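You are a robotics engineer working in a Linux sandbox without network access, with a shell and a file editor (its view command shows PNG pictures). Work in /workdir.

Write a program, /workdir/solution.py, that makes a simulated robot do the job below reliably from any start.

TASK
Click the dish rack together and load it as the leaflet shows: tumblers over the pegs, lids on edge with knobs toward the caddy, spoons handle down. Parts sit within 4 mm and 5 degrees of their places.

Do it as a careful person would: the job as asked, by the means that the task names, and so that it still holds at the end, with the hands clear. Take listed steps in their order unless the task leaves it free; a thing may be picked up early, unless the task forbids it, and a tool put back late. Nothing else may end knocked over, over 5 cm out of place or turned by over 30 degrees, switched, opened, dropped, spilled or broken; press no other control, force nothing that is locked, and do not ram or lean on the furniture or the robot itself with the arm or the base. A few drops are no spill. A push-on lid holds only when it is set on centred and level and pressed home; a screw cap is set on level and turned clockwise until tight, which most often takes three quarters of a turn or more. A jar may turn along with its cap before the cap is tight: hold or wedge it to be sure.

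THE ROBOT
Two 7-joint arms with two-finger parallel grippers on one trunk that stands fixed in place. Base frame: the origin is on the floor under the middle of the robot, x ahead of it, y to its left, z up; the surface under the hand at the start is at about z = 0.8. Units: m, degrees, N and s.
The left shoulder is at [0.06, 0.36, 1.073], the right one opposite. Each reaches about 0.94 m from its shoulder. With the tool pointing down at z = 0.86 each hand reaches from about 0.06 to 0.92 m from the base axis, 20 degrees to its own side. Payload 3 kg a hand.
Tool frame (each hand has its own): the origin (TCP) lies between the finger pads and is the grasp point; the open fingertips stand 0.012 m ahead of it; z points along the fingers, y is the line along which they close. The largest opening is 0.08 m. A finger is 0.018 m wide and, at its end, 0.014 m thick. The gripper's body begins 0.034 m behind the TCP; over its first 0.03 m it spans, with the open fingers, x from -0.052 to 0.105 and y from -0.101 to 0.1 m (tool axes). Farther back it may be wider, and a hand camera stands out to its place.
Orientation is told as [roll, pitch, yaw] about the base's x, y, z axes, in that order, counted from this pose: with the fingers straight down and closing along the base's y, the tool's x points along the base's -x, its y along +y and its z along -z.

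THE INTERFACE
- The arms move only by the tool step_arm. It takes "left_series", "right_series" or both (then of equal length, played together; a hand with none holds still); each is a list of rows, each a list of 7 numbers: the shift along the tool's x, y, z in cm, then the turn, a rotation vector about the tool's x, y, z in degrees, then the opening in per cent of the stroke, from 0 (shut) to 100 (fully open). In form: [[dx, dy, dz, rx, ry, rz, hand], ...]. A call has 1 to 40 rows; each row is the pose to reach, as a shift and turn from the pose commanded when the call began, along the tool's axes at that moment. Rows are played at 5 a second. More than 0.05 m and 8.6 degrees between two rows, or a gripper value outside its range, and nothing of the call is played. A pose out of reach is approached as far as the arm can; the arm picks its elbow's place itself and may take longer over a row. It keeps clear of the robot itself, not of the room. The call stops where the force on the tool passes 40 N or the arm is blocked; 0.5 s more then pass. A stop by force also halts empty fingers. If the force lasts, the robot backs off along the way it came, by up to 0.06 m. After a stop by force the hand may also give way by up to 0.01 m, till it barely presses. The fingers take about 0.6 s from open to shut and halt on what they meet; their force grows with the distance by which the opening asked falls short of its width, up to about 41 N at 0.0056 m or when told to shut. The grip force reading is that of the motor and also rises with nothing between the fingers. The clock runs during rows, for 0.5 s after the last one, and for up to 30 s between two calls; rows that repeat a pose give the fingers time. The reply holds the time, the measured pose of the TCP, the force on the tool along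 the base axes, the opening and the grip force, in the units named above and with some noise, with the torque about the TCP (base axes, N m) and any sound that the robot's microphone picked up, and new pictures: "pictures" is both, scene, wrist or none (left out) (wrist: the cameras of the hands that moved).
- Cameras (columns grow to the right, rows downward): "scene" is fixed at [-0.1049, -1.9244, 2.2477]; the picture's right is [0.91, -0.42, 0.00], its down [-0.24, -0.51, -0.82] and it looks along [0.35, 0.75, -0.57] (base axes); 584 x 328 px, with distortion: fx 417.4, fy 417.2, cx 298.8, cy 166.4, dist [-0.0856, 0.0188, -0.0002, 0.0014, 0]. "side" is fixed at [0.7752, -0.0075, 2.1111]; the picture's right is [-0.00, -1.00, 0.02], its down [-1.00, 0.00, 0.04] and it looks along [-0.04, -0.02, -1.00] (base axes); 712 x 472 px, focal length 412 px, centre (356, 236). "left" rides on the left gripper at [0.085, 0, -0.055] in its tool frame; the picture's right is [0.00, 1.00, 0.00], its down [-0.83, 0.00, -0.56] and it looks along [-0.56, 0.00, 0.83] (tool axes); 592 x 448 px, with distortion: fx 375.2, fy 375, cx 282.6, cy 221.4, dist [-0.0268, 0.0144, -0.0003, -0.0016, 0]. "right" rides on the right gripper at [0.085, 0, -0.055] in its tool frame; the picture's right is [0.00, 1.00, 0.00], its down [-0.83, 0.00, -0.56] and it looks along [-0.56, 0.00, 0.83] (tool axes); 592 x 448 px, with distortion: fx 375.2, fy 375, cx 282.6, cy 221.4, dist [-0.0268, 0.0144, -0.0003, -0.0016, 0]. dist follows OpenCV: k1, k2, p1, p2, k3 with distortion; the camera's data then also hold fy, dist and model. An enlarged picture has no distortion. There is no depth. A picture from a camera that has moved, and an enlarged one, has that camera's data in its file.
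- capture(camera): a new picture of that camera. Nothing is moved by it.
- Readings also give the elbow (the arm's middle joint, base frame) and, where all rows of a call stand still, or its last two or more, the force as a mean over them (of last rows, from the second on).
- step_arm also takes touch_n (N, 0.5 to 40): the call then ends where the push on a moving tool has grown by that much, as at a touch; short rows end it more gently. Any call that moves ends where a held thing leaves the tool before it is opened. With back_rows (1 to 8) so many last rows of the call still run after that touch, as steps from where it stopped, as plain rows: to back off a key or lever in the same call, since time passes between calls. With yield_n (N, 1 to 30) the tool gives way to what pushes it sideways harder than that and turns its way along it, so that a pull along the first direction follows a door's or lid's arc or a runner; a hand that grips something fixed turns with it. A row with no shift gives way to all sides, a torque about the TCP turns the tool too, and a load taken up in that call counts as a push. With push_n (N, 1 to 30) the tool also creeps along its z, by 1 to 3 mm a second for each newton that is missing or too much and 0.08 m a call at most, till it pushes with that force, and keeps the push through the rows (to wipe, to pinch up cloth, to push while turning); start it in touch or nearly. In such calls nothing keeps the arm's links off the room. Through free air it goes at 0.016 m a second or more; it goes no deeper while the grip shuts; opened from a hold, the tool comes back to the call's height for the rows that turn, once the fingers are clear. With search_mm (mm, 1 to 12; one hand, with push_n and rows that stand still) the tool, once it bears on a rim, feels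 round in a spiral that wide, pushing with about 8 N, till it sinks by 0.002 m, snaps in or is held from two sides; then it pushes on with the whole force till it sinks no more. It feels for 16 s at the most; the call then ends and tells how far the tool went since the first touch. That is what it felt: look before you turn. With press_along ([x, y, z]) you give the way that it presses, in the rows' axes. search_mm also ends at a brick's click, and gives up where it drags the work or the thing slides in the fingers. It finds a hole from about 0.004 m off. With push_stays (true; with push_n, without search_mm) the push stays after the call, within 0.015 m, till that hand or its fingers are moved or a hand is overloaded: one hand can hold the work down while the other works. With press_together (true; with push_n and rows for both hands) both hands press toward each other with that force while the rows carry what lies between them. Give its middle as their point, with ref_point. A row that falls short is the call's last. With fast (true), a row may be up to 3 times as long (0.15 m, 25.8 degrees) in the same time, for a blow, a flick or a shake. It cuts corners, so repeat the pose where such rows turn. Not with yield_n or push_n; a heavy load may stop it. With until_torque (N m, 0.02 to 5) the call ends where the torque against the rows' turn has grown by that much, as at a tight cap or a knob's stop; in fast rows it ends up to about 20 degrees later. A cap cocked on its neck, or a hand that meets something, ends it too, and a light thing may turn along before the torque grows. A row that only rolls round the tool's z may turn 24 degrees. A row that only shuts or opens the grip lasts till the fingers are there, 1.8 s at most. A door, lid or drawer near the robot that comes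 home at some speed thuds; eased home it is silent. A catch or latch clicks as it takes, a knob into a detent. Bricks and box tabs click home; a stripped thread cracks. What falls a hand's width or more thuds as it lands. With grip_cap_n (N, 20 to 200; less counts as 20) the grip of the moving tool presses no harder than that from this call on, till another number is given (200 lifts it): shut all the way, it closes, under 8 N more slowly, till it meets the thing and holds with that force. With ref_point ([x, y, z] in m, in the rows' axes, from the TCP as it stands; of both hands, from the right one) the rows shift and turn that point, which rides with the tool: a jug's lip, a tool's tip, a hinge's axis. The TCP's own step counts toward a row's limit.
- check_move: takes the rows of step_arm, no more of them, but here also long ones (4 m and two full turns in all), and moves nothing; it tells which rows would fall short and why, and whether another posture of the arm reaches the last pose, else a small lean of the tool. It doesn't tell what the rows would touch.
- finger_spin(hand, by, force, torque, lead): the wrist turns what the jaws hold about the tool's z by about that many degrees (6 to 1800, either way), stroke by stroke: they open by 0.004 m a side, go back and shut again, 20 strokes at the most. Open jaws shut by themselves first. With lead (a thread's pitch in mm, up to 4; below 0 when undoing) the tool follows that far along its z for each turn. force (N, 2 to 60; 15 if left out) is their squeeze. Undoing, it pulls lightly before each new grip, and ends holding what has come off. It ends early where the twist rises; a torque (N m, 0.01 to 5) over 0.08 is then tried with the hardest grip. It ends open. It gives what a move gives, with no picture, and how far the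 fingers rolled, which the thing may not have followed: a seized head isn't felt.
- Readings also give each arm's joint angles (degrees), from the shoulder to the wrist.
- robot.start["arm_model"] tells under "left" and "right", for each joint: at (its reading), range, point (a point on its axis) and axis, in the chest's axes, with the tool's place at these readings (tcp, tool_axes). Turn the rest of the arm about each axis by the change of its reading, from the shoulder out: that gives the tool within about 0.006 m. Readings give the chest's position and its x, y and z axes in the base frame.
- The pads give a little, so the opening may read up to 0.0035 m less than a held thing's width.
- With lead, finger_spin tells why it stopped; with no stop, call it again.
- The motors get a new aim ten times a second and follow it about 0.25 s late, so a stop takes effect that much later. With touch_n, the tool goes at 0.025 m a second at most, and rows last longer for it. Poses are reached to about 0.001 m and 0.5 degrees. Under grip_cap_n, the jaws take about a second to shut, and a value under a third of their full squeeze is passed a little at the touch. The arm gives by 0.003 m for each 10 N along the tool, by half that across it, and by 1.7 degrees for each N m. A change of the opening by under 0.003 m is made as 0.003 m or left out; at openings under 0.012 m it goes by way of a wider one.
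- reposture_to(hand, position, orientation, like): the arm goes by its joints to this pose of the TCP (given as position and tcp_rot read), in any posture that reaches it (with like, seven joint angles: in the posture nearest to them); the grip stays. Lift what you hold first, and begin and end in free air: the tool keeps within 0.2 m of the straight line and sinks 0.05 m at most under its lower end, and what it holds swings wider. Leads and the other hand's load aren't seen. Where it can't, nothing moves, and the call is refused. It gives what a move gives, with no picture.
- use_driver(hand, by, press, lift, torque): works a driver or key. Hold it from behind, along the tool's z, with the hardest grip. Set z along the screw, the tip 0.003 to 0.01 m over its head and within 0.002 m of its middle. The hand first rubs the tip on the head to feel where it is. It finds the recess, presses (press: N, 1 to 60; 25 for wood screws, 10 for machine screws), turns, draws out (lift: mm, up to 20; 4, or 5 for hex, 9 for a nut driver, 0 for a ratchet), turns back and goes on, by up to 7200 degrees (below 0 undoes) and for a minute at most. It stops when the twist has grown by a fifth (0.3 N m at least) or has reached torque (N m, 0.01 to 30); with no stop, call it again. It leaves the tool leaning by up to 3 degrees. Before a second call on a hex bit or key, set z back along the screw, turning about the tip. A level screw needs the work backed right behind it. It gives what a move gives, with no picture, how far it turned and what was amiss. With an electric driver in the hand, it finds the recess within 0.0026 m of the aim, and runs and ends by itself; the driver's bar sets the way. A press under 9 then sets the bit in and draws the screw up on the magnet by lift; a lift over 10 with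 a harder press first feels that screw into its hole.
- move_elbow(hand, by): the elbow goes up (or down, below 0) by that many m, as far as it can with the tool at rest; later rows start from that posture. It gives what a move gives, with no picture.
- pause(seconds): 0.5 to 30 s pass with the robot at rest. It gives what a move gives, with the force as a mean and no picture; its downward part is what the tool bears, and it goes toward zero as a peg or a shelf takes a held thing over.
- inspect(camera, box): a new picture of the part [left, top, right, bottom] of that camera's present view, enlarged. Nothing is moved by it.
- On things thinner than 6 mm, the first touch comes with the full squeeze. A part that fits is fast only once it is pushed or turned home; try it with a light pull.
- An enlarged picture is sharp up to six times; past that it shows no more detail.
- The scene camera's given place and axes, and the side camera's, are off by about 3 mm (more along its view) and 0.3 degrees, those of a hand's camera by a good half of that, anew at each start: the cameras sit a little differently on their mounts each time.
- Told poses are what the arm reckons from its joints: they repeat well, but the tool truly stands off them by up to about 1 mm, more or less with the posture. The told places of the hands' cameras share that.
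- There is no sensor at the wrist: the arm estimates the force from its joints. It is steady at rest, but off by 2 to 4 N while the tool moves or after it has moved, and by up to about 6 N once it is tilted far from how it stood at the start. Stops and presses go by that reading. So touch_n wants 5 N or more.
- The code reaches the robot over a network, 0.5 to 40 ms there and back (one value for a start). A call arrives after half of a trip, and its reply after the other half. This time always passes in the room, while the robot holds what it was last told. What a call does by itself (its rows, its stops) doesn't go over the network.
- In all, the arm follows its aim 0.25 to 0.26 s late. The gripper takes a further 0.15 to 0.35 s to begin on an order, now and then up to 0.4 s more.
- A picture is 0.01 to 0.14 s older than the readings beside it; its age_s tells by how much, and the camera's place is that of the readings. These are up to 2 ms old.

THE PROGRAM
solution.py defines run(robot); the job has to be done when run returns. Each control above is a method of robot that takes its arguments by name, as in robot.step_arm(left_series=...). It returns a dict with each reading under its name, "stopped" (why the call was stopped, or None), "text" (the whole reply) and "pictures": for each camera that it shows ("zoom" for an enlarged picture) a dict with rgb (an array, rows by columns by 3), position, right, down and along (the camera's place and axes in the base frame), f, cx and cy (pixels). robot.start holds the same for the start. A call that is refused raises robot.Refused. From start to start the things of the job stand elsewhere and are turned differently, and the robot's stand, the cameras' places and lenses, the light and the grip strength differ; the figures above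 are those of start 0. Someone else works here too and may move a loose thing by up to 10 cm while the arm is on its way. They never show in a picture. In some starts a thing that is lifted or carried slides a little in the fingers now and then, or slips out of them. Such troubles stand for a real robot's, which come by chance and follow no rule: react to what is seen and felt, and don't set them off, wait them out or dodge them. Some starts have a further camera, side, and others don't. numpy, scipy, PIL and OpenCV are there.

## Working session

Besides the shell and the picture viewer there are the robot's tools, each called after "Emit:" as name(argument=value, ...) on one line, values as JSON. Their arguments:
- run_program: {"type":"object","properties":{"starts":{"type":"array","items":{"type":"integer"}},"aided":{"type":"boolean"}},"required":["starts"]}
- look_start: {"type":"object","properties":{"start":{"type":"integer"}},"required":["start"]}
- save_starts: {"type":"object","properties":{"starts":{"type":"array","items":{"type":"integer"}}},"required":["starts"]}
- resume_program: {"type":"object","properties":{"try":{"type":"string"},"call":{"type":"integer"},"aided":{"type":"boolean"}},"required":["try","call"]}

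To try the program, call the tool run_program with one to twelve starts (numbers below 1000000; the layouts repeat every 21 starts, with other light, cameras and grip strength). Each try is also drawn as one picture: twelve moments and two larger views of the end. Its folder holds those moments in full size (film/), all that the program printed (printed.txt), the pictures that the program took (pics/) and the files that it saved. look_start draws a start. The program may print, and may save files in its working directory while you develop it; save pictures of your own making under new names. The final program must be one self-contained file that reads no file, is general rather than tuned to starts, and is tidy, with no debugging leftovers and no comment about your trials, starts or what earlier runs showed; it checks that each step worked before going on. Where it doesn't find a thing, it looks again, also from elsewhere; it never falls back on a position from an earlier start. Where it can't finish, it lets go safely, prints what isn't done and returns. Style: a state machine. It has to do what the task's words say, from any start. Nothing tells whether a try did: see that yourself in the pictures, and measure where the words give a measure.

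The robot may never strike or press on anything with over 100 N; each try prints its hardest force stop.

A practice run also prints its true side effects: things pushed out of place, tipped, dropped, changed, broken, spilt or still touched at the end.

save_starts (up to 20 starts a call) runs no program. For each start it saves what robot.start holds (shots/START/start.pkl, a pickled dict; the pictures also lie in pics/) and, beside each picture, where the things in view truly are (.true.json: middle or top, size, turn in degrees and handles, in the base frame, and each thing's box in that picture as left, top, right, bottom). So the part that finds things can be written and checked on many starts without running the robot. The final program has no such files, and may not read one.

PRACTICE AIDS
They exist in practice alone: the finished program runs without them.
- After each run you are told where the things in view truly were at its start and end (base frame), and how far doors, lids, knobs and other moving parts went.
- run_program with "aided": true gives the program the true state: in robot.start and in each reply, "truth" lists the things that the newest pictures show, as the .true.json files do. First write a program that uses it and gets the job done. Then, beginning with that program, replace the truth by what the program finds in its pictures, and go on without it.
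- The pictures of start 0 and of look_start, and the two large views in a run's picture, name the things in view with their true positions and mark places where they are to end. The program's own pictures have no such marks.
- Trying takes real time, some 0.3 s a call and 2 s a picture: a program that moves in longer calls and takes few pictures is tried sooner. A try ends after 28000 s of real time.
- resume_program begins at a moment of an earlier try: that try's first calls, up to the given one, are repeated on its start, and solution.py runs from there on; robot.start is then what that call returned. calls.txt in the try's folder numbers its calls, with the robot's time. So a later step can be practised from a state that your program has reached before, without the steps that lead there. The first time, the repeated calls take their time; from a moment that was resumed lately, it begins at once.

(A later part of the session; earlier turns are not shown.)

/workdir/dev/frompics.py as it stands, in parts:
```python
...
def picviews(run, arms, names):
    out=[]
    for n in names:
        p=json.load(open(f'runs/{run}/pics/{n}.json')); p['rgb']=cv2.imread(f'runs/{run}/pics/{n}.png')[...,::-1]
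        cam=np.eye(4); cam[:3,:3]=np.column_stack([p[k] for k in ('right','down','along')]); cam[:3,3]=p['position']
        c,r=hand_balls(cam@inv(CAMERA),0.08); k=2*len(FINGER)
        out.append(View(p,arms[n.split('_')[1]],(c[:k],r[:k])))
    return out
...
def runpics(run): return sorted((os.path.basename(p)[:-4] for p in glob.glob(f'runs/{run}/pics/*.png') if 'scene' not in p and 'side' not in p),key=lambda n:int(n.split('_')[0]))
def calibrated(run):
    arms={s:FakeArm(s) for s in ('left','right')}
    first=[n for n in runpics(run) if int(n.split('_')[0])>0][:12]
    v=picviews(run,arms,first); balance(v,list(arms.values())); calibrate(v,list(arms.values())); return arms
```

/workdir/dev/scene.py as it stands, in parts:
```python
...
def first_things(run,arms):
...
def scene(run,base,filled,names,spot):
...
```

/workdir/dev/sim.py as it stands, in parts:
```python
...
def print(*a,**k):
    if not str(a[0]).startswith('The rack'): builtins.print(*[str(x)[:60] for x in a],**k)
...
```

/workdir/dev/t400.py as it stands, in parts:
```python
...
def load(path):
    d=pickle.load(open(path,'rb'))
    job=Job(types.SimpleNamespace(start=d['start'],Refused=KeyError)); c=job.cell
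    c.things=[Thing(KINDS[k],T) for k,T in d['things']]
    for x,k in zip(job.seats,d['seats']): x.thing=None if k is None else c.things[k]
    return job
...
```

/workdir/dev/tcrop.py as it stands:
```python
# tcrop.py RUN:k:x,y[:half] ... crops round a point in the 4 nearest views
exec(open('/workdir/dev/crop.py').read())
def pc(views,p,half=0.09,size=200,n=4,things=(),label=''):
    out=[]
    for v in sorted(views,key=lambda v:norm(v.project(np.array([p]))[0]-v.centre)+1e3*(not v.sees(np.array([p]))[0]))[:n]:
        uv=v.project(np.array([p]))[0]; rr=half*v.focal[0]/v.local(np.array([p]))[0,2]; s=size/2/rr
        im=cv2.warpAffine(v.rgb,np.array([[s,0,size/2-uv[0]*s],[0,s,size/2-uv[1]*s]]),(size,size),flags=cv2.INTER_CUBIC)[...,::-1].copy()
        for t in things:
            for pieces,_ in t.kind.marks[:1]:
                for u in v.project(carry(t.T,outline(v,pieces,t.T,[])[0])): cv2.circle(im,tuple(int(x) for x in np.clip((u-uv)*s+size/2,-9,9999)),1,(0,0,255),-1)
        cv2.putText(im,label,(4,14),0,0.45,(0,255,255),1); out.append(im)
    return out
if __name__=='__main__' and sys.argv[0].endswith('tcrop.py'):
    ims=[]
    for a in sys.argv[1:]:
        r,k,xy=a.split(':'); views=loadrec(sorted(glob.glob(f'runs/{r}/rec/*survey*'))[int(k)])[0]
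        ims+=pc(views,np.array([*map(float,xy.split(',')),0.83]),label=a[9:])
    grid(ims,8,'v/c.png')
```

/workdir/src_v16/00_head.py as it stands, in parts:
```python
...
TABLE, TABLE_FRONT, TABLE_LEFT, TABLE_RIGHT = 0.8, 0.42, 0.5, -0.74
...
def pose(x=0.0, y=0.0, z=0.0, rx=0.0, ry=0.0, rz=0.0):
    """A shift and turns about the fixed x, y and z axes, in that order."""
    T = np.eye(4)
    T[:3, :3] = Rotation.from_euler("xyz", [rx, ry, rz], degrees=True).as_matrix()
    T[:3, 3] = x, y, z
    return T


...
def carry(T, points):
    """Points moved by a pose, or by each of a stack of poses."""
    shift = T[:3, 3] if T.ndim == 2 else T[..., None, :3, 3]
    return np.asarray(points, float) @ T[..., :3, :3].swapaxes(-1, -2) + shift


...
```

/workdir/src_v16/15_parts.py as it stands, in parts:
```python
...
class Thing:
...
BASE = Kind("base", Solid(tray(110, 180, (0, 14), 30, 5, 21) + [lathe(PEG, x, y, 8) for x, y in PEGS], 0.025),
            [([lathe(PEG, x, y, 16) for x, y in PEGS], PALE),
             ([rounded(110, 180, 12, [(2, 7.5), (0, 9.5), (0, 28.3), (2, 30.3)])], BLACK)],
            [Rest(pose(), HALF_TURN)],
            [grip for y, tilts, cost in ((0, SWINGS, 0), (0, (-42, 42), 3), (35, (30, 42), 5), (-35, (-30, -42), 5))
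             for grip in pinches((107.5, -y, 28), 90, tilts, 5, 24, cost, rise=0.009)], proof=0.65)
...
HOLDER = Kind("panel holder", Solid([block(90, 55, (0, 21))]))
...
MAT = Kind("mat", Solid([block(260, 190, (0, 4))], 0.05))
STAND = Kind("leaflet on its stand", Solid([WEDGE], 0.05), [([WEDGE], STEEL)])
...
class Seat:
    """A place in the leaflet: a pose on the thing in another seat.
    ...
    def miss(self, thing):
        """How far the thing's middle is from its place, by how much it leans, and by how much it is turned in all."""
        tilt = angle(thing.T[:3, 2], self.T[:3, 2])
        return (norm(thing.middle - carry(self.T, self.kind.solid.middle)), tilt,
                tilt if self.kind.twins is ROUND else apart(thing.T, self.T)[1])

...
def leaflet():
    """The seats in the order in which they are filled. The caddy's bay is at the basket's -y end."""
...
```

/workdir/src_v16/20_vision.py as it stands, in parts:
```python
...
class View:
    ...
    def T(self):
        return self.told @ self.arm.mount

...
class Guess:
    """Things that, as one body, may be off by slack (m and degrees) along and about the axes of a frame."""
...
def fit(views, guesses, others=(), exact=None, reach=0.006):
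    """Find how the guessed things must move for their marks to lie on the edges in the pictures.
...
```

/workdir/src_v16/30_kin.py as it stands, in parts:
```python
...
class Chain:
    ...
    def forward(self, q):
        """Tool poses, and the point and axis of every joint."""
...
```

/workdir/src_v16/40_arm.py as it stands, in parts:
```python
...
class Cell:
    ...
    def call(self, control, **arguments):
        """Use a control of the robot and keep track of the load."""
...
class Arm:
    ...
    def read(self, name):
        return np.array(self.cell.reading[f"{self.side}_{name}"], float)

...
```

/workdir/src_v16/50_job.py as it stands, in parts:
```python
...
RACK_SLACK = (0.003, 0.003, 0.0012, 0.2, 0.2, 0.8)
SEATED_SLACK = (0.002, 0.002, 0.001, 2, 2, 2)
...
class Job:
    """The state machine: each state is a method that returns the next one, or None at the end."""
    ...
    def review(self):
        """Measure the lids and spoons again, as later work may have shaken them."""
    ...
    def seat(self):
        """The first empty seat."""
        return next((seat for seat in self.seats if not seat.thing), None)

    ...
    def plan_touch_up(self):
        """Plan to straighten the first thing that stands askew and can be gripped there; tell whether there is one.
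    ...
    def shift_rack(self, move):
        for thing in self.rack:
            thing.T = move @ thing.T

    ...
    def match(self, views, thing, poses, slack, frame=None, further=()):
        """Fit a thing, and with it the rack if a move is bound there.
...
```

View /workdir/v/c.png

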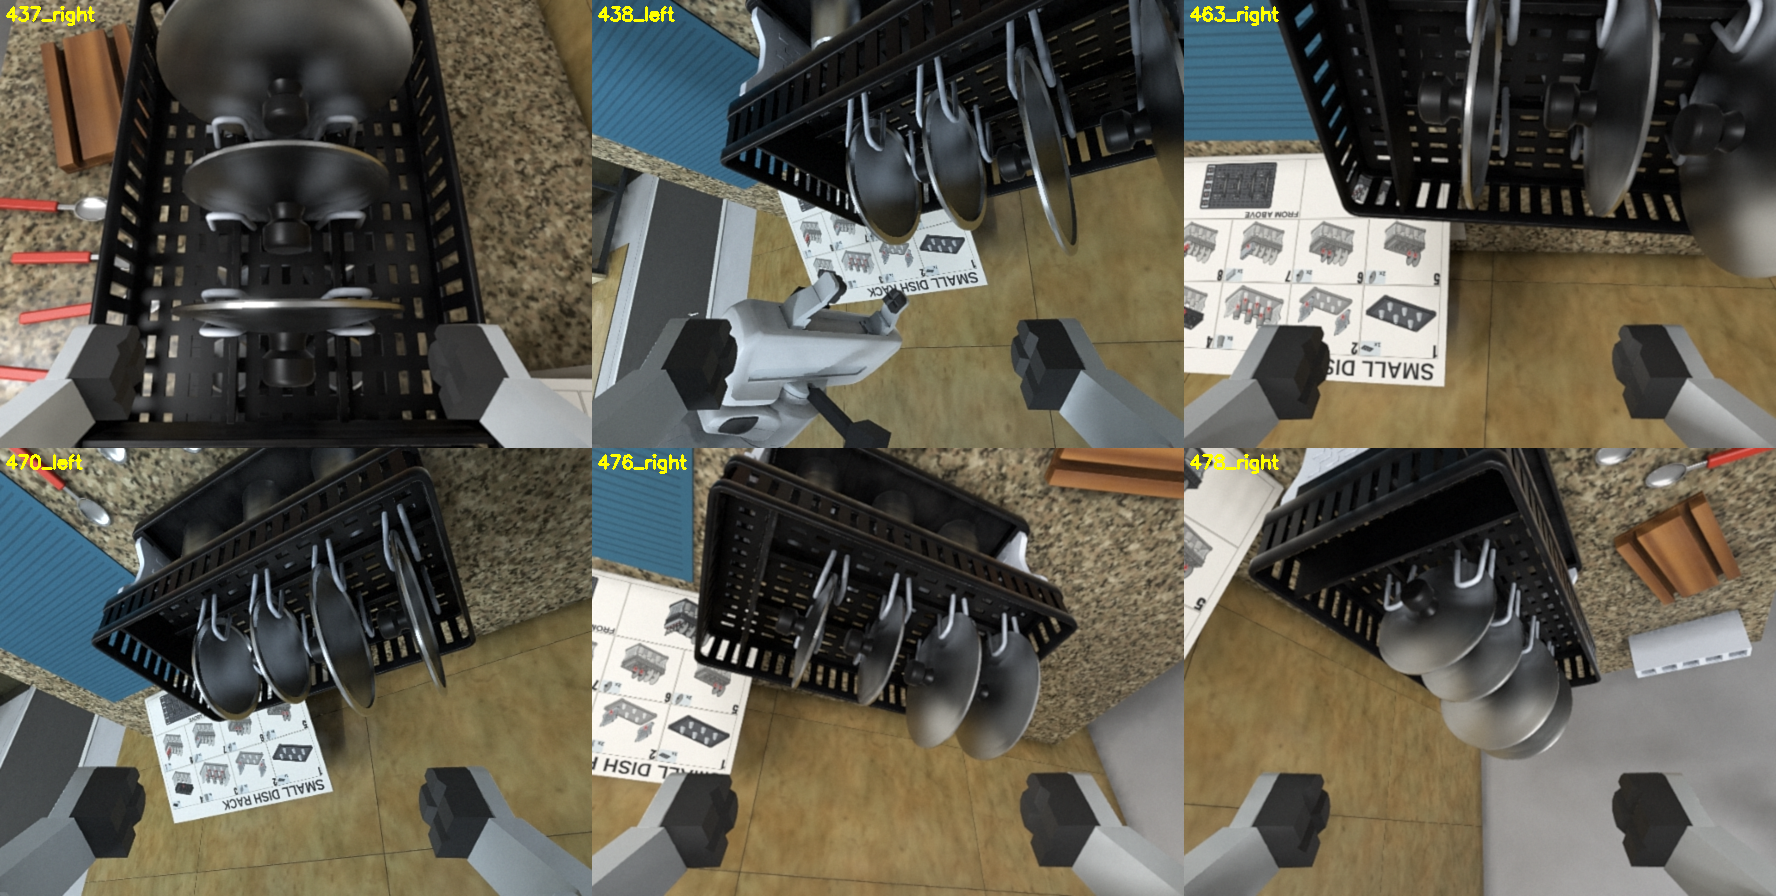

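```bash
cd /workdir && cat dev/frompics.py; nproc; cat > dev/t451.py <<'EOF'
exec(open('/workdir/dev/scene.py').read())
import sys
BASES={390:(.761,-.049),391:(.762,-.021),392:(.77,-.119),393:(.761,-.141),394:(.761,-.1),395:(.76,-.1),396:(.77,-.1),397:(.78,-.07),398:(.76,-.089),399:(.76,-.011),400:(.76,-.07),401:(.761,-.079)}
n=int(sys.argv[1]); run=f'068_start{n}'; arms=calibrated(run)
seats=leaflet(); seats[0].thing=Thing(BASE,pose(*BASES[n],TABLE,rz=-4))
for s in seats[1:]: s.thing=Thing(s.kind,s.T)
job=Job.__new__(Job); job.seats=seats; job.move=None; job.cell=types.SimpleNamespace(things=job.rack)
names=runpics(run)[-4:]
rv=picviews(run,arms,names)
m=fit(rv,[Guess([seats[9].thing],RACK_SLACK)],job.cell.things,rv[0])[0]; job.shift_rack(m.move)
out=[]
for s in seats:
    if not s.roomy: continue
    th=s.thing
    job.match(rv,th,[s.T,*(s.T@l for l in s.leans)],SEATED_SLACK)
    d,t,a=s.miss(th); D=inv(s.T)@th.T; o=carry(D,th.kind.solid.middle)-th.kind.solid.middle
    out.append(f'{t:.1f}/{o[2]*1000:+.1f}' if 'lid' in s.name else f'{t:.1f}/{a:.0f}/{d*1000:.0f}')
print(n,' '.join(out[:4]),'|',' '.join(out[4:]))
EOF
for n in $(seq 390 401); do echo $n; done | OMP_NUM_THREADS=1 xargs -P 4 -n 1 python dev/t451.py | sort
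```

```text
# views from the pictures of a run without records
exec(open('/workdir/dev/tcrop.py').read().split("if __name__")[0])
import json, types
def picviews(run, arms, names):
    out=[]
    for n in names:
        p=json.load(open(f'runs/{run}/pics/{n}.json')); p['rgb']=cv2.imread(f'runs/{run}/pics/{n}.png')[...,::-1]
        cam=np.eye(4); cam[:3,:3]=np.column_stack([p[k] for k in ('right','down','along')]); cam[:3,3]=p['position']
        c,r=hand_balls(cam@inv(CAMERA),0.08); k=2*len(FINGER)
        out.append(View(p,arms[n.split('_')[1]],(c[:k],r[:k])))
    return out
class FakeArm:
    def __init__(s,side): s.side=side; s.mount=np.eye(4); s.table_tone=np.zeros(3,np.float32)
def runpics(run): return sorted((os.path.basename(p)[:-4] for p in glob.glob(f'runs/{run}/pics/*.png') if 'scene' not in p and 'side' not in p),key=lambda n:int(n.split('_')[0]))
def calibrated(run):
    arms={s:FakeArm(s) for s in ('left','right')}
    first=[n for n in runpics(run) if int(n.split('_')[0])>0][:12]
    v=picviews(run,arms,first); balance(v,list(arms.values())); calibrate(v,list(arms.values())); return arms
2
390 1.4/+2.1 1.4/+2.5 3.9/+2.8 1.4/+1.8 | 0.7/1/1 1.2/1/3 0.5/1/2 0.3/1/2 0.3/1/2
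391 0.8/+1.9 1.0/+2.2 0.7/+1.3 2.4/+1.3 | 0.6/1/1 1.0/1/1 0.6/1/1 0.3/2/1 0.2/1/2
392 1.4/+2.4 0.9/+1.8 2.6/+1.4 5.5/+1.2 | 0.9/1/2 1.0/1/2 0.7/1/2 0.5/1/3 0.2/0/2
393 0.8/+2.1 1.2/+1.9 0.5/+0.4 0.7/+0.7 | 1.1/1/2 1.0/1/1 0.3/1/1 0.4/1/1 0.2/1/1
394 0.9/+1.9 1.2/+2.3 1.1/+1.5 0.2/+1.5 | 0.4/1/2 0.7/1/1 0.6/1/1 0.8/1/1 0.2/1/1
395 1.1/+2.1 1.8/+2.4 2.3/+1.6 1.4/+0.9 | 0.7/1/2 0.5/1/2 0.5/1/1 0.7/1/2 0.1/0/1
396 0.7/+1.9 1.1/+2.2 3.2/+2.4 0.8/+1.7 | 0.8/1/1 1.0/1/2 0.3/0/1 0.4/1/3 0.1/1/1
397 1.0/+1.9 0.9/+1.8 0.6/+0.8 0.7/+0.5 | 0.7/1/2 1.1/1/2 0.3/0/1 0.5/2/2 0.3/1/2
398 0.9/+2.3 1.7/+2.6 0.6/+1.1 1.1/+1.3 | 0.8/1/2 1.0/2/2 0.6/1/2 0.4/1/2 0.1/1/1
399 1.4/+2.3 1.3/+2.4 1.8/+1.5 0.4/+1.2 | 0.9/1/2 0.6/1/2 0.4/0/1 1.6/2/1 0.0/1/1
400 1.3/+1.9 1.3/+2.1 0.7/+0.9 1.6/+0.7 | 1.1/1/2 0.9/1/1 0.4/0/1 0.7/1/3 0.1/1/2
401 1.0/+1.9 2.7/+3.1 0.7/+1.1 0.1/+1.0 | 0.7/1/1 1.0/1/1 0.5/0/1 0.8/1/1 0.3/1/1
```

```bash
cd /workdir && sed -n 392,450p runs/068_start392/calls.txt | tr '\n' ';'; echo; cat mk.sh; ls dev | tr '\n' ' '; sed -n 1,400p src/40_arm.py
```

```text
392 543.0 s step_arm;393 544.1 s step_arm;394 545.4 s step_arm;395 546.6 s step_arm;396 546.6 s capture;397 546.6 s capture;398 551.2 s reposture_to;399 553.4 s reposture_to;400 553.4 s capture;401 554.6 s step_arm;402 554.6 s capture;403 556.6 s step_arm;404 557.8 s step_arm;405 558.5 s step_arm;406 560.4 s step_arm;407 561.2 s step_arm;408 562.3 s step_arm;409 563.1 s reposture_to;410 565.8 s reposture_to;411 565.8 s capture;412 565.8 s capture;413 568.5 s step_arm;414 568.5 s capture;415 568.5 s capture;416 576.0 s step_arm;417 578.4 s step_arm;418 579.5 s step_arm;419 581.1 s step_arm;420 582.6 s step_arm;421 582.6 s capture;422 582.6 s capture;423 586.7 s reposture_to;424 589.3 s reposture_to;425 590.8 s step_arm;426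 593.0 s reposture_to;427 593.1 s capture;428 595.3 s reposture_to;429 595.3 s capture;430 598.0 s reposture_to;431 598.8 s step_arm;432 601.0 s reposture_to;433 601.0 s capture;434 603.5 s reposture_to;435 603.5 s capture;436 606.0 s reposture_to;437 610.9 s reposture_to;438 613.5 s reposture_to;439 613.5 s capture;440 615.3 s step_arm;441 615.3 s capture;442 617.3 s step_arm;443 618.5 s step_arm;444 619.2 s step_arm;445 622.1 s step_arm;446 622.8 s step_arm;447 624.0 s step_arm;448 624.8 s reposture_to;449 627.3 s reposture_to;450 627.4 s capture;
#!/bin/bash
cat src/*.py "$@" > solution.py
all9.sh all_find.py base_lib.py crop.py drop.py drops.py e1.py e10.py e11.py e12.py e13.py e14.py e2.py e20.py e21.py e22.py e23.py e24.py e25.py e26.py e27.py e28.py e3.py e30.py e31.py e32.py e4.py e40.py e41.py e5.py e50.py e6.py e7.py e8.py e9.py ends.py exp.py fake.py frompics.py keep.py land.py lean.py lids.py mont.py offl.py par.sh pics3.py plan_fall.py rand.py rec.py refind.py regress.py resurvey.py rshow.py scene.py seg.sh shape.py sim.py simbase.py simbasket.py simroute.py spy.py state0640.pkl sub.py sup.py svw.py t1.py t10.py t11.py t12.py t13.py t14.py t15.py t16.py t17.py t18.py t19.py t2.py t3.py t300.py t300b.py t300c.py t4.py t400.py t401.py t402.py t403.py t404.py t410.py t411.py t412.py t413.py t414.py t415.py t416.py t42.py t420.py t421.py t422.py t423.py t424.py t425.py t426.py t427.py t428.py t429.py t43.py t430.py t431.py t44.py t440.py t441.py t442.py t443.py t444.py t445.py t446.py t447.py t448.py t449.py t45.py t450.py t451.py t46.py t5.py t6.py t7.py t8.py t9.py tcrop.py tdiag.py top.py tr.sh track.py tum.py tumb.py weak.py why.py wrap.py xlib.py 

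# ---------------------------------------------------------------- planning and moving

class Cell:
    """The robot, its latest readings, what is known to stand on the table, and tool poses where a grasp has failed."""

    def __init__(self, robot):
        self.robot = robot
        self.reading = robot.start
        self.things, self.snags = [], []
        self.rng = np.random.default_rng(0)
        self.arms = [Arm(self, side) for side in ("left", "right")]

    def call(self, control, **arguments):
        """Use a control of the robot and keep track of the load."""
        self.reading = getattr(self.robot, control)(**arguments)
        for arm in self.arms:
            if arm.load:
                arm.load.T = arm.T @ arm.held
                if arm.width < arm.grip.width / 2 - 0.001 or "left the tool" in (self.reading.get("stopped") or ""):
                    name, arm.load = arm.load.kind.name, None
                    raise Trouble(f"the {name} has left the hand")
        return self.reading

    @contextlib.contextmanager
    def supposing(self, things):
        """Plan and move for a while as if these were the things on the table."""
        known, self.things = self.things, things
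        try:
            yield
        finally:
            self.things = known

    def go_home(self):
        for arm in sorted(self.arms, key=lambda arm: arm.T[2, 3]):
            arm.travel(arm.home)

    def gaps(self, centres, radii, skip=(), floor=True):
        """The smallest gap to the room and its things, for each set of balls."""
        gap = np.minimum(LEFT_WALL - centres[..., 1], BACK_WALL - centres[..., 0])
        if floor:
            gap = np.minimum(gap, centres[..., 2] - TABLE)
        within, points = np.max(radii) + 0.04, centres.reshape(-1, 3)
        low, high = points.min(0, initial=9) - within, points.max(0, initial=-9) + within
        for thing in self.things:
            corners = carry(thing.T, thing.kind.solid.corners)
            if thing not in skip and (corners.max(0) > low).all() and (corners.min(0) < high).all():
                gap = np.minimum(gap, thing.kind.solid.distance(carry(inv(thing.T), centres), within))
        return np.minimum((gap - radii).min(-1), 0.04)

    def touching(self, thing, within=0.004):
        return [other for other in self.things if thing.touches(other, within)]

    def room(self, thing, places):
        """How far the thing would stay from all else and from the table's edge, standing at each place."""
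        skin = carry(places, thing.kind.solid.skin)
        edge = np.minimum(skin[..., 0] - TABLE_FRONT, TABLE_LEFT - skin[..., 1]).min(-1)
        return np.minimum(self.gaps(skin, 0.0, [thing], floor=False), edge)


@dataclass
class Visit:
    """How the hand comes to a thing or leaves it.

    It holds the grip or scoop that is used, the heave, the straight way of the empty hand from there to its hover,
    and the hover postures without and with load.
    """
    grip: Grip
    heave: np.ndarray
    way: np.ndarray
    q_empty: np.ndarray
    q_loaded: np.ndarray


class Arm:
    def __init__(self, cell, side):
        start = cell.robot.start
        chest = pose(*start["chest position"])
        chest[:3, :3] = np.array(start["chest axes"]).T
        self.cell, self.side = cell, side
        self.chain = Chain(start["arm_model"][side], chest)
        self.home = np.array([-24 if side == "left" else -40, -45, 0, 135, 0, 80, 0], float)
        self.opening = 0.08
        self.load = self.held = self.grip = None
        self.mount, self.table_tone = np.eye(4), np.zeros(3, np.float32)

    def read(self, name):
        return np.array(self.cell.reading[f"{self.side}_{name}"], float)

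    @property
    def T(self):
        return pose(*self.read("position"), *self.read("tcp_rot")) @ pose(ry=180)

    @property
    def q(self):
        return self.read("joint angles")

    @property
    def width(self):
        return float(self.read("grip_width"))

    @property
    def other(self):
        return next(arm for arm in self.cell.arms if arm is not self)

    def body(self, q):
        """Balls that fill the arm in these postures."""
        hand, links = hand_balls(self.chain.forward(q)[0], self.width), self.chain.link_balls(q)
        return np.concatenate([hand[0], links[0]], 1), np.r_[hand[1], links[1]]

    def gaps(self, q):
        """How far the arm and its load stay from everything, the other arm included, in each posture."""
        centres, radii = self.body(q)
        if self.load:
            skin = carry(self.chain.forward(q)[0] @ self.held, self.load.kind.solid.skin)
            centres, radii = np.concatenate([centres, skin], 1), np.r_[radii, np.zeros(skin.shape[1])]
        theirs, sizes = (part[..., 2 * len(FINGER)::2, :] if part.ndim == 3 else part[2 * len(FINGER)::2]
                         for part in self.other.body(self.other.q))
        between = cdist(centres.reshape(-1, 3), theirs[0]) - sizes
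        between = (between.min(1).reshape(len(centres), -1) - radii).min(1) - 0.02
        return np.minimum(self.cell.gaps(centres, radii, skip=[self.load]), between)

    # -- choosing grips

    def visits(self, thing, grips, places, lift=None):
        """Costs and visits for every grip at every place of the thing, which may rub on what it touches there."""
        cell, solid, lift = self.cell, thing.kind.solid, lift or thing.kind.lift
        touching = cell.touching(Thing(thing.kind, places[0]))
        costs, found = np.full((len(grips), len(places)), np.inf), np.full((len(grips), len(places)), None)
        owners, catches = zip(*((g, catch) for g, grip in enumerate(grips) for catch in (grip, *grip.scoops)))
        c, p = np.indices((len(catches), len(places))).reshape(2, -1)
        contact = places[p] @ np.array([catch.T for catch in catches])[c]
        opening = np.array([catch.opening for catch in catches])[c]
        heave = np.einsum("nij,nj->ni", places[p, :3, :3], np.array([catch.heave for catch in catches])[c])
        wrist = contact[:, :3, 3] - 0.21 * contact[:, :3, 2]
        live = np.flatnonzero((norm(wrist - self.chain.shoulder, axis=1) < 0.82) & (contact[:, 2, 2] < 0.1)
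                              & (heave[:, 2] >= 0.4 * norm(heave, axis=1)))

        def hand_gap(way):
            gap = np.full(len(live), np.inf)
            for share in (0, 0.15, 0.35, 0.65, 1):
                k = np.flatnonzero(gap > 0.001)
                centres, radii = hand_balls(shifted(contact[live[k]], share * way[k]), opening[live[k]])
                own = solid.distance(carry(inv(places[p[live[k]]]), centres), 0.06) - radii
                gap[k] = np.minimum(gap[k], np.where(own.min(1) > 0, cell.gaps(centres, radii, [thing]), -1))
            return gap

        ways = thing.kind.hover * np.stack([np.tile((0, 0, 1), (len(live), 1)), -contact[live, :3, 2]])
        gaps = np.stack([hand_gap(way) for way in ways])
        pick = (gaps[1] > gaps[0] + 0.001).astype(int), np.arange(len(live))
        clear = gaps[pick] > 0.001
        if not clear.any():
            return costs, found
        way, gap = ways[pick][clear], gaps[pick][clear]
        c, p, contact, heave = (array[live[clear]] for array in (c, p, contact, heave))
        squares = [grips[owners[n]] for n in c]
        q, cost = self.chain.postures(contact)
        links = cell.gaps(*self.chain.link_balls(q.reshape(-1, 7)), [thing]).reshape(cost.shape)
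        cost = cost + np.where(links > 0.005, np.exp(-links / 0.015), np.inf)
        q, cost, ends = q[np.arange(len(q)), cost.argmin(1)], cost.min(1), []
        for offset in (way, heave + (0, 0, lift)):
            end = q
            for share in (0.5, 1):
                end, extra = self.chain.solve(shifted(contact, share * offset), end)
                cost = cost + 0.15 * extra
            ends.append(end)
        for share in (0.2, 0.6, 1):
            hand = raised(shifted(contact, heave), share * lift)
            gap = np.minimum(gap, cell.gaps(*hand_balls(hand, [grip.width for grip in squares]), [thing]))
            skin = carry(hand @ inv([grip.T for grip in squares]), solid.skin)
            cost[cell.gaps(skin, 0.0, [thing, *touching], floor=False) < 0.001] = np.inf
        cost += np.where(gap > 0.001, 3 * np.exp(-gap / 0.005), np.inf) + [catches[n].cost / 2 for n in c]
        for snag in cell.snags:
            alike = (contact[:, :3, 1] @ snag[:3, 1]) ** 8
            cost += 3 * alike * np.exp(-norm(contact[:, :3, 3] - snag[:3, 3], axis=1) / 0.02)
        for k in np.argsort(-cost):
            costs[owners[c[k]], p[k]] = cost[k]
            found[owners[c[k]], p[k]] = Visit(catches[c[k]], heave[k], way[k], ends[0][k], ends[1][k])
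        return costs, found

    def holds(self, thing, grip, contacts):
        """Costs and visits for the grip on a thing that is held in free air, with the tool at each of these poses."""
        ways = -thing.kind.hover * contacts[:, :3, 2]
        q, cost = self.chain.postures(contacts)
        q, cost = q[np.arange(len(q)), cost.argmin(1)], cost.min(1)
        back, extra = self.chain.solve(shifted(contacts, ways), q, steps=10)
        gap = np.minimum(*(self.cell.gaps(*self.body(posture), [thing]) for posture in (q, back)))
        return (np.where(gap > 0.025, cost + 0.3 * extra, np.inf),
                [Visit(grip, np.zeros(3), *visit) for visit in zip(ways, back, q)])

    def fits(self, T):
        """Whether the hand has room at a nearby pose, and reaches it."""
        room = self.cell.gaps(*hand_balls(T[None], self.width), [self.load])[0]
        return room > -0.002 and np.isfinite(self.chain.solve(T[None], self.q[None], steps=10)[1][0])

    # -- moving

    def passable(self, a, b, margin):
        """Whether the joints can go straight from one posture to another; a coarse test comes first.

        The arm strays from a long way more than from a short one, so the margin grows with it.
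        """
        margin = min(margin + 0.0002 * np.abs(b - a).max(), 0.036)
        for count in (5, int(np.abs(b - a).max() / 2.5) + 4):
            q = np.linspace(a, b, count)
            tcp = self.chain.forward(q)[0][:, :3, 3]
            straight = np.linspace(tcp[0], tcp[-1], count)
            if norm(tcp - straight, axis=1).max() > 0.16 or tcp[:, 2].min() < straight[:, 2].min() - 0.04:
                return False
            gaps, away = self.gaps(q), norm(np.stack([q - a, q - b]), axis=2)
            if (gaps < np.minimum(margin, (gaps[[0, -1], None] - 0.002 + 0.0005 * away).min(0))).any():
                return False
        return True

    def waypoints(self, goal):
        """Free postures for a way to the goal: shifted and turned by shares at several heights, and some at random."""
        shares = [(k / 4, k / 4) for k in range(5)] + [(0.5, 0), (1, 0), (1, 0.33), (1, 0.67), (0, 1)]
        shift, turn, height = np.array([(*pair, z) for z in np.arange(0, 0.27, 0.044) for pair in shares]).T[..., None]
        q = self.q + turn * (goal - self.q)
        T = self.chain.forward(q)[0]
        up = np.einsum("nij,nj->ni", T[:, :3, :3], unit((1 - turn) * T[0, 2, :3] + turn * T[4, 2, :3]))
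        T[:, :3, :3] = Rotation.from_rotvec(np.cross(up, (0, 0, 1))).as_matrix() @ T[:, :3, :3]
        pivots = carry(T, [carry(self.held, self.load.kind.solid.middle) if self.load else np.zeros(3)])[:, 0]
        T = shifted(T, (1 - shift) * pivots[0] + shift * pivots[4] + height * (0, 0, 1) - pivots)
        q = self.chain.solve(T, q, steps=12)[0]
        rng = self.cell.rng
        scattered = rng.normal(rng.dirichlet(np.ones(3), 40) @ np.array([q[40], q[44], self.home]), 12)
        q = np.clip([*np.delete(q, (0, 4), 0), *scattered], self.chain.low + 4, self.chain.high - 4)
        return q[self.gaps(q) > 0.012]

    def route(self, goal, barred):
        """Postures to pass on the way to the goal, by a lazy search; a load is kept low and over the table."""
        if not barred and not self.load and self.passable(self.q, goal, 0.018):
            return [goal]
        nodes = np.array([self.q, goal, *self.waypoints(goal)])
        tcp = self.chain.forward(nodes)[0][:, :3, 3]
        risk = ((tcp[:, 2] - TABLE + 3 * np.maximum(0.5 - tcp[:, 0], 0)) / 0.12) ** 2 * bool(self.load)
        for margin in (0.012 if self.load else 0.018, 0.002):
            length = (cdist(nodes, nodes) + 20) * (1 + risk + risk[:, None])
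            for a, b in barred:
                length[np.ix_(norm(nodes - a, axis=1) < 3, norm(nodes - b, axis=1) < 3)] = 0
            checked = set()
            for _ in range(600):
                before = dijkstra(length, indices=0, return_predecessors=True)[1]
                path = [1]
                while path[0] > 0:
                    path.insert(0, before[path[0]])
                if path[0] < 0:
                    break
                legs = [leg for leg in zip(path, path[1:]) if leg not in checked]
                blocked = next((leg for leg in legs if not self.passable(*nodes[list(leg)], margin)), None)
                if blocked is None:
                    return list(nodes[path[1:]])
                checked.update(legs[:legs.index(blocked)])
                length[blocked] = 0
        raise Trouble(f"the {self.side} arm finds no free way")

    def travel(self, goal):
        """Go to a posture through free air; if the robot refuses one way after another, the tool is led by rows."""
        if self.gaps(goal)[0] < 0:
            raise Trouble(f"there is no room for the {self.side} arm")
        barred = []
        while np.abs(self.q - goal).max() > 0.5:
            by_rows = len(barred) > 3
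            for q in self.route(goal, [] if by_rows else barred):
                T = self.chain.forward(q)[0][0]
                try:
                    stopped = self.cell.call("reposture_to", hand=self.side, position=T[:3, 3].tolist(),
                                             orientation=roll_pitch_yaw(T), like=q.tolist())["stopped"]
                except self.cell.robot.Refused:
                    if not by_rows:
                        barred.append((self.q, q))
                        break
                    stopped = self.trace(q)
                if stopped:
                    raise Trouble(f"the {self.side} arm was stopped: {stopped}")
            else:
                return

    def trace(self, goal):
        """Lead the tool along the way that it takes if the joints go straight to a posture; tells what stopped it."""
        stages = np.linspace(self.q, goal, int(np.abs(goal - self.q).sum() / 110) + 2)
        for a, b in zip(stages, stages[1:]):
            poses = self.chain.forward(np.linspace(a, b, 41))[0]
            stopped = self.play([untwist(inv(poses[0]) @ T) for T in poses[1:]])["stopped"]
            if stopped or apart(self.T, poses[-1])[0] > 0.02:
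                return stopped or "it fell short"
        return None

    def play(self, steps, **options):
        """Move through six-vectors, all counted in the tool's axes from the commanded pose."""
        rows = np.array([[*(100 * step[:3]), *np.degrees(step[3:]), 1250 * self.opening] for step in steps])
        return self.cell.call("step_arm", **{f"{self.side}_series": rows.tolist()}, pictures="none", **options)

    def step(self, step, pace=0.04, hold=0, **options):
        count = min(math.ceil(max(norm(step[:3]) / pace, norm(step[3:]) / (3 * pace), 1e-3)), 40 - hold)
        return self.play(np.outer(np.minimum(np.arange(1, count + hold + 1) / count, 1), step), **options)

    def line(self, target, **options):
        return self.step(untwist(inv(self.T) @ target), **options)

    def nudge(self, offset, **options):
        return self.step(np.r_[np.asarray(offset) @ self.T[:3, :3], 0, 0, 0], **options)

    def back_out(self, distance):
        """If the hand is close to something, draw it up or, where that is freer and it is empty, back."""
        if self.gaps(self.q)[0] < 0.015:
            ways = distance * np.array([(0, 0, 1)] + ([] if self.load else [-self.T[:3, 2]]))
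            room = [self.cell.gaps(*hand_balls(shifted(np.array([self.T] * 4), np.outer((0.1, 0.3, 0.6, 1), way)),
                                               self.width)).min() for way in ways]
            self.nudge(ways[np.argmax(room)], pace=0.02)

    def set_jaws(self, opening, **options):
        self.opening = opening
        return self.step(np.zeros(6), **options)

    # -- looking

    def look(self):
        picture = self.cell.robot.capture(camera=self.side)["pictures"][self.side]
        own, theirs = hand_balls(self.T, self.width), self.other.body(self.other.q)
        fingers = 2 * len(FINGER)
        return View(picture, self, (np.vstack([own[0][:fingers], theirs[0][0]]), np.r_[own[1][:fingers], theirs[1]]))

    def look_round(self, sights):
        """Pictures from about these sights, each a point with a distance, azimuth, elevation and roll; ends at home."""
        self.set_jaws(0.08)
        for target, distance, azimuth, elevation, roll in sights:
            q = self.viewpoint(target, [(distance + more, azimuth, elevation, roll + turn, abs(turn) / 30 + 10 * more)
                                        for turn in (0, -30, 30, -60, 60) for more in (0, 0.06, 0.12)])
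            if q is not None:
                self.travel(q)
                yield self.look()
        self.travel(self.home)

    def sight(self, eyes, points):
        """For each eye, the share of the points that are hidden neither by this arm nor by a thing."""
        centres, radii = self.body(self.q)
        shares = []
        for eye in eyes:
            rays, balls = points - eye, centres[0] - eye
            nearest = np.clip(rays @ balls.T / (rays * rays).sum(1, keepdims=True), 0, 1)[..., None] * rays[:, None]
            seen = (norm(nearest - balls, axis=2) > radii).all(1)
            for thing in self.cell.things:
                seen[seen] = ~thing.hides(eye, points[seen])
            shares.append(seen.mean())
        return np.array(shares)

    def viewpoint(self, target, stances):
        """The best posture to look at a point from; stances are (distance, azimuth, elevation, roll, handicap)."""
        cameras = np.array([pose(*target, ry=90 + elevation, rz=azimuth) @ pose(z=-distance, rz=90 + roll)
                            for distance, azimuth, elevation, roll, _ in stances])
        q, cost = self.chain.postures(cameras @ inv(CAMERA))
        cost = (cost + np.array(stances)[:, 4:] + np.abs(q - self.q).max(-1) / 400).ravel()
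        for k in np.argsort(cost)[:np.isfinite(cost).sum()]:
            if self.gaps(q.reshape(-1, 7)[k])[0] > 0.02:
                return q.reshape(-1, 7)[k]
        return None
```

```bash
cd /workdir && ls -lt dev | head -20; cat dev/e50.py; echo ----; cat dev/lean.py | head -40; echo ----; cat dev/lids.py | head -30; ls runs | grep -v '^06[0-9]_' | tail -20 | tr '\n' ' '
```

```text
total 576
-rw-r--r-- 1 agent agent 1055 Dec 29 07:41 t451.py
-rw-r--r-- 1 agent agent 1245 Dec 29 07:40 t450.py
-rw-r--r-- 1 agent agent 1045 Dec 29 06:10 t449.py
-rw-r--r-- 1 agent agent  975 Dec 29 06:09 t448.py
-rw-r--r-- 1 agent agent 1228 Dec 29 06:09 t447.py
-rw-r--r-- 1 agent agent 1216 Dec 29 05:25 t446.py
-rw-r--r-- 1 agent agent  851 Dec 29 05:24 t445.py
-rw-r--r-- 1 agent agent 1090 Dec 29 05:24 t444.py
-rw-r--r-- 1 agent agent 1164 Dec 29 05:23 t443.py
-rw-r--r-- 1 agent agent 1578 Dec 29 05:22 t442.py
-rw-r--r-- 1 agent agent 1872 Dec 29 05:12 t441.py
-rw-r--r-- 1 agent agent  801 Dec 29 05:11 t440.py
-rw-r--r-- 1 agent agent 1113 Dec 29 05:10 t431.py
-rw-r--r-- 1 agent agent 1182 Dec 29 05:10 t430.py
-rw-r--r-- 1 agent agent 1592 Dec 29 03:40 lean.py
-rw-r--r-- 1 agent agent 1225 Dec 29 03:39 t426.py
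-rw-r--r-- 1 agent agent  798 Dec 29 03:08 t429.py
-rw-r--r-- 1 agent agent  786 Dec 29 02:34 t428.py
-rw-r--r-- 1 agent agent 1601 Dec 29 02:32 t427.py

RESUME = '/workdir/runs/053_start320/rec/state0283.pkl'
def EXP(job):
    c = job.cell; arm = c.arms[1]; TRACK['on'] = True
    goal = np.array([-10.151, 55.278, 12.386, 46.318, 78.572, 91.047, -100.611]); q0 = arm.q; arm.opening = 0
    def go(q, tag):
        T = arm.chain.forward(q)[0][0]; t = c.robot.pause(seconds=0.5)['time_s']; a = arm.q; A = arm.T
        try: l = c.call('reposture_to', hand='right', position=T[:3, 3].tolist(), orientation=roll_pitch_yaw(T), like=q.tolist())
        except c.robot.Refused as e: print(tag, 'refused', str(e)[:200]); return
        p = arm.chain.forward(np.linspace(a, arm.q, 40))[0][:, :3, 3]
        print(tag, 'dq', np.round(arm.q - a), 'dt %.1f' % (l['time_s'] - t), 'path %.2f' % norm(np.diff(p, axis=0), axis=1).sum(), 'turn %.0f' % apart(A, arm.T)[1], [x for x in l['text'].split('\n') if not x.startswith(('left', 'right', 'chest', 'time', 'truth'))])
    off = np.r_[0, -3, np.zeros(5)]; a, b = q0 + off, goal + off
    go(a, 'away')
    for share in (0.6, 0.7, 0.8, 0.9):
        go(a + share * (b - a), share); go(a, '  back')
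    for js in ((1, 3), (1, 3, 6), (1, 3, 4), (1, 3, 4, 5)):
        go(a + np.isin(range(7), js) * (b - a), js); go(a, '  back')
    go((a + b) / 2, 'half'); go(b, 'half')
    for up in (-3, -6, -9): go(b + up * np.eye(7)[1], 'up')
    go(a + 3 * off, 'back')
----

# ---- practice only: set lids and spoons in badly at first, so that they have to be straightened
_goal = Job.goal.fget
def goal_(s):
    T = _goal(s); seat = s.seat
    if not hasattr(s, 'rng2'): s.rng2 = np.random.default_rng(int(abs(s.start0['left_position'][0] * 1e4 + s.start0['right_position'][1] * 1e7))); s.bad = {}
    if seat.roomy and not s.move.in_place:
        if seat.name not in s.bad: s.bad[seat.name] = (s.rng2.random() < SHARE, s.rng2.choice([-1, 1], 2), s.rng2.random() < 0.4)
        bad, sign, both = s.bad[seat.name]
        if bad and seat.kind is SPOON: return T @ pose(rx=3.5 * sign[0], ry=3.5 * sign[1] * both)
        if bad: return raised(shifted(T, -0.0045 * T[:3, 2]), 0.004)
    return T
SHARE = 0.8
DevJob.goal = property(goal_)
_review = DevJob.review
def review_(s):
    try: return _review(s)
    finally:
        seats = [x for x in s.seats if x.roomy and (x.thing or x is s.seat and s.move)]
        s.note('REVIEW', *['%s%.1f/%.1f/%.1f' % (x.name[0] + x.name[-1] + (' ' if x.thing else '*'), *np.multiply(x.miss(x.thing or s.move.thing), (1000, 1, 1))) for x in seats],
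               '| true', *[str(t[4]) for t in TRACK['last'].values() if t[0][:3] in ('sma', 'red', 'lar')])
review_.__name__ = 'review'; DevJob.review = review_
SKIP = lambda job: ()
_check = DevJob.check
def check_(s):
    seat, m = s.seat, s.move
    try: return _check(s)
    finally:
        if m.in_place or seat.askew: s.note(s.head, 'IN PLACE' if m.in_place else 'askew', R1(np.multiply(seat.miss(m.thing), (1, .001, .001))))
check_.__name__ = 'check'; DevJob.check = check_
----
import pickle,glob,sys,numpy as np
for run in sys.argv[1:]:
  last=None
  for f in sorted(glob.glob(f'/workdir/runs/{run}/rec/0*.pkl')):
    d=pickle.load(open(f,'rb'))
    for v in d['views']:
        t=v['truth']; b=[x for x in t if 'basket' in x['name'] and x['centre'][2]>0.95]
        if not b: continue
        b=b[0]; a=np.radians(b['yaw']-180); R=np.array([[np.cos(a),np.sin(a)],[-np.sin(a),np.cos(a)]])
        ls=sorted([(-(R@(np.array(x['centre'][:2])-b['centre'][:2]))[1]*1000,(R@(np.array(x['centre'][:2])-b['centre'][:2]))[0]*1000,x['centre'][2],x['tilt']) for x in t if 'lid' in x['name'] and 1.0<x['centre'][2]<1.05])
        s=' '.join(f'[x{x:.0f} y{-y:.0f} z{z} t{tl}]' for y,x,z,tl in ls)
        key=[tl for *_,tl in ls]
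        if key!=last and ls and 'check' in f: print(f.split('/')[-1],s); last=key
053_start331 053_start335 053_start336 053_start338 053_start341 054_start320 054_start323 054_start325 054_start327 054_start329 054_start330 054_start331 054_start335 054_start338 054_start341 055_start320 056_start320 057_start320 058_start320 059_start320 
```

```bash
cd /workdir && cat > dev/mkstate.py <<'EOF'
# state pickle for a resume from a run without records: mkstate run x y yaw filled call
exec(open('/workdir/dev/scene.py').read())
import sys
run=sys.argv[1]; x,y,yaw=map(float,sys.argv[2:5]); filled=int(sys.argv[5]); call=int(sys.argv[6])
arms=calibrated(run); first=first_things(run,arms)
start=pickle.load(open('shots/%d/start.pkl'%int(run.split('start')[1]),'rb'))
seats=leaflet(); seats[0].thing=Thing(BASE,pose(x,y,TABLE,rz=yaw))
for s in seats[1:filled]: s.thing=Thing(s.kind,s.T)
rack=[s.thing for s in seats[:filled]]
todo={s.kind for s in seats[filled:]}
things=rack+[t for t in first if t.kind in (MAT,STAND,HOLDER) or t.kind in todo]
pickle.dump(dict(things=[(t.kind.name,t.T) for t in things],seats=[k if k<filled else None for k in range(len(seats))],
   arms=[(arms[s].mount,arms[s].table_tone,0.08) for s in ('left','right')],start={k:v for k,v in start.items() if k not in('pictures','truth')}),open(f'dev/state{call:04d}.pkl','wb'))
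print([t.kind.name for t in things])
EOF
cat > dev/e60.py <<'EOF'

RESUME = '/workdir/dev/state0420.pkl'
def true_lids(job, tag):
    c = job.cell
    t = c.robot.capture(camera='right').get('truth', []) + c.robot.capture(camera='left').get('truth', [])
    ls = {tuple(x['centre']): x for x in t if 'small' in x['name'] and 'lid' in x['name']}
    print(tag, 't=%.0f' % c.robot.t, *[f"{x['centre']} yaw{x['yaw']} tilt{x.get('tilt')}" for x in sorted(ls.values(), key=lambda x: -x['centre'][1])])
def EXP(job):
    c = job.cell; seat = job.seats[13]
    print({k: v for k, v in [x for x in c.robot.capture(camera='right')['truth'] if 'lid' in x['name']][0].items()})
    true_lids(job, 'start')
    for s in (2, 10): c.call('pause', seconds=s); true_lids(job, 'pause')
    job.review(); print('review', np.round(seat.miss(seat.thing), 4))
    for k in range(3):
        seat.touch_ups = 0; SQ = Seat.askew
        Seat.askew = property(lambda s: s is seat and bool(s.thing))
        ok = job.plan_touch_up(); Seat.askew = SQ
        m = job.move; print('plan', ok, m.arm.side, [g is m.grip for g in [*seat.kind.grips, *seat.kind.spares]].index(True), 'tool z', R1(m.arm.chain.forward(m.take.q_loaded)[0][0][:3, 2], 1))
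        job.jams = 0; job.in_doubt = False; job.head = ''
        state = job.approach
        while state.__name__ != 'choose':
            name = state.__name__; state = state()
            if name in ('align', 'insert', 'release'): true_lids(job, '  ' + name)
        print('  check', np.round(seat.miss(m.thing), 4))
        for s in (2, 5, 10): c.call('pause', seconds=s); true_lids(job, '  pause')
        if not seat.thing: seat.thing = m.thing
        job.move = None
EOF
echo ok
```

```text
ok
```

Emit:
save_starts(starts=[392])

```text
shots/392: start.pkl, pics/000_scene.true.json, pics/000_right.true.json, pics/000_left.true.json, pics/000_side.true.json
```

```bash
cd /workdir && python dev/mkstate.py 068_start392 0.770 -0.119 -4 14 420 && ./mk.sh dev/wrap.py dev/e60.py && python -c "import ast;ast.parse(open('solution.py').read())"
```

```text
['base', 'panel', 'panel', 'tumbler', 'tumbler', 'tumbler', 'tumbler', 'tumbler', 'tumbler', 'basket', 'large lid', 'large lid', 'small lid', 'small lid', 'mat', 'leaflet on its stand', 'spoon', 'spoon', 'spoon', 'spoon', 'spoon', 'caddy', 'panel holder']
```

Emit:
resume_program(try="068_start392", call=420, aided=true)

```text
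start 392: the program ran to its end; ended at 782 s after 143 calls; force stops 0; side effects: none; picture: runs/070_start392/film.png
truly, at the start (base frame, m): rack base middle [0.807, -0.172, 0.829], turned -7.0 degrees; small tumbler middle [0.468, -0.446, 0.844], turned -91.0 degrees; small tumbler middle [0.467, -0.551, 0.844], turned -91.0 degrees; small tumbler middle [0.465, -0.656, 0.844], turned -91.0 degrees; small tumbler middle [0.563, -0.447, 0.844], turned -91.0 degrees; small tumbler middle [0.562, -0.552, 0.844], turned -91.0 degrees; small tumbler middle [0.56, -0.657, 0.844], turned -91.0 degrees; rack basket middle [0.868, 0.288, 0.837], turned -166.0 degrees; large washed lid middle [0.85, -0.49, 0.823], turned -180.0 degrees; large washed lid middle [0.856, -0.706, 0.823], turned 178.0 degrees; small washed lid middle [0.689, -0.489, 0.823], turned 93.0 degrees; small washed lid middle [0.693, -0.753, 0.823], turned -96.0 degrees; spoon caddy middle [0.547, 0.389, 0.842], turned -179.0 degrees; red-handled spoon middle [0.488, -0.022, 0.805], turned 82.0 degrees; red-handled spoon middle [0.534, -0.089, 0.805], turned 87.0 degrees; red-handled spoon middle [0.553, -0.149, 0.805], turned 94.0 degrees
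truly, at the end (base frame, m): rack base middle [0.77, -0.119, 0.829], turned -4.0 degrees; small tumbler middle [0.818, -0.122, 0.854], turned 11.0 degrees; small tumbler middle [0.728, -0.016, 0.854], turned -79.0 degrees; small tumbler middle [0.716, -0.216, 0.854], turned 24.0 degrees; small tumbler middle [0.824, -0.022, 0.854], turned -155.0 degrees; small tumbler middle [0.811, -0.222, 0.854], turned -8.0 degrees; small tumbler middle [0.722, -0.116, 0.854], turned -65.0 degrees; rack basket middle [0.771, -0.12, 0.979], turned 176.0 degrees; large washed lid middle [0.779, 0.003, 1.04], turned 178.0 degrees; large washed lid middle [0.774, -0.066, 1.04], turned 177.0 degrees; small washed lid middle [0.77, -0.136, 1.022], turned -7.0 degrees; small washed lid middle [0.765, -0.207, 1.021], turned 162.0 degrees; spoon caddy middle [0.547, 0.389, 0.842], turned -179.0 degrees; red-handled spoon middle [0.488, -0.022, 0.805], turned 82.0 degrees; red-handled spoon middle [0.534, -0.089, 0.805], turned 87.0 degrees; red-handled spoon middle [0.553, -0.149, 0.805], turned 94.0 degrees
{'name': 'large washed lid', 'centre': [0.778, 0.003, 1.04], 'size': [0.15, 0.15, 0.038], 'yaw': 178.0, 'tilt': 92, 'foot_top_z': [0.933, 1.146]}
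start t=0 [0.77, -0.136, 1.022] yaw-6.0 tilt92 [0.765, -0.206, 1.021] yaw164.0 tilt96
pause t=585 [0.77, -0.136, 1.022] yaw-6.0 tilt92 [0.765, -0.206, 1.021] yaw164.0 tilt96
pause t=596 [0.77, -0.136, 1.022] yaw-6.0 tilt92 [0.765, -0.206, 1.021] yaw164.0 tilt96
review [2.8000e-03 5.6547e+00 5.6547e+00]
plan True right 4 tool z [0.3 0.0 -1.0]
  align t=648 [0.77, -0.136, 1.022] yaw-6.0 tilt93 [0.763, -0.204, 1.07] yaw-180.0 tilt89
  insert t=650 [0.77, -0.136, 1.022] yaw-6.0 tilt93 [0.763, -0.203, 1.025] yaw180.0 tilt89
  release t=654 [0.77, -0.136, 1.022] yaw-6.0 tilt93 [0.764, -0.206, 1.021] yaw164.0 tilt96
  check [2.2000e-03 5.2788e+00 5.2788e+00]
  pause t=659 [0.77, -0.136, 1.022] yaw-6.0 tilt93 [0.764, -0.206, 1.021] yaw164.0 tilt96
  pause t=665 [0.77, -0.136, 1.022] yaw-6.0 tilt93 [0.764, -0.206, 1.021] yaw164.0 tilt96
  pause t=676 [0.77, -0.136, 1.022] yaw-6.0 tilt93 [0.764, -0.206, 1.021] yaw164.0 tilt96
plan True right 4 tool z [0.3 -0.0 -1.0]
  align t=701 [0.77, -0.136, 1.022] yaw-7.0 tilt93 [0.764, -0.204, 1.072] yaw-180.0 tilt89
  insert t=704 [0.77, -0.136, 1.022] yaw-7.0 tilt93 [0.763, -0.203, 1.025] yaw179.0 tilt89
  release t=708 [0.77, -0.136, 1.022] yaw-7.0 tilt93 [0.765, -0.206, 1.021] yaw163.0 tilt96
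  check [4.1000e-03 5.7126e+00 5.7126e+00]
  pause t=713 [0.77, -0.136, 1.022] yaw-7.0 tilt93 [0.765, -0.206, 1.021] yaw163.0 tilt96
  pause t=718 [0.77, -0.136, 1.022] yaw-7.0 tilt93 [0.765, -0.206, 1.021] yaw163.0 tilt96
  pause t=729 [0.77, -0.136, 1.022] yaw-7.0 tilt93 [0.765, -0.206, 1.021] yaw163.0 tilt96
plan True right 4 tool z [0.3 0.0 -1.0]
  align t=754 [0.77, -0.136, 1.022] yaw-7.0 tilt93 [0.764, -0.204, 1.071] yaw-180.0 tilt89
  insert t=756 [0.77, -0.136, 1.022] yaw-7.0 tilt93 [0.763, -0.204, 1.025] yaw178.0 tilt90
  release t=761 [0.77, -0.136, 1.022] yaw-7.0 tilt93 [0.765, -0.207, 1.021] yaw162.0 tilt97
  check [0.0033 3.0697 3.0697]
  pause t=766 [0.77, -0.136, 1.022] yaw-7.0 tilt93 [0.765, -0.207, 1.021] yaw162.0 tilt97
  pause t=771 [0.77, -0.136, 1.022] yaw-7.0 tilt93 [0.765, -0.207, 1.021] yaw162.0 tilt97
  pause t=782 [0.77, -0.136, 1.022] yaw-7.0 tilt93 [0.765, -0.207, 1.021] yaw162.0 tilt97
calls 563 sim 781.9 real 235
```

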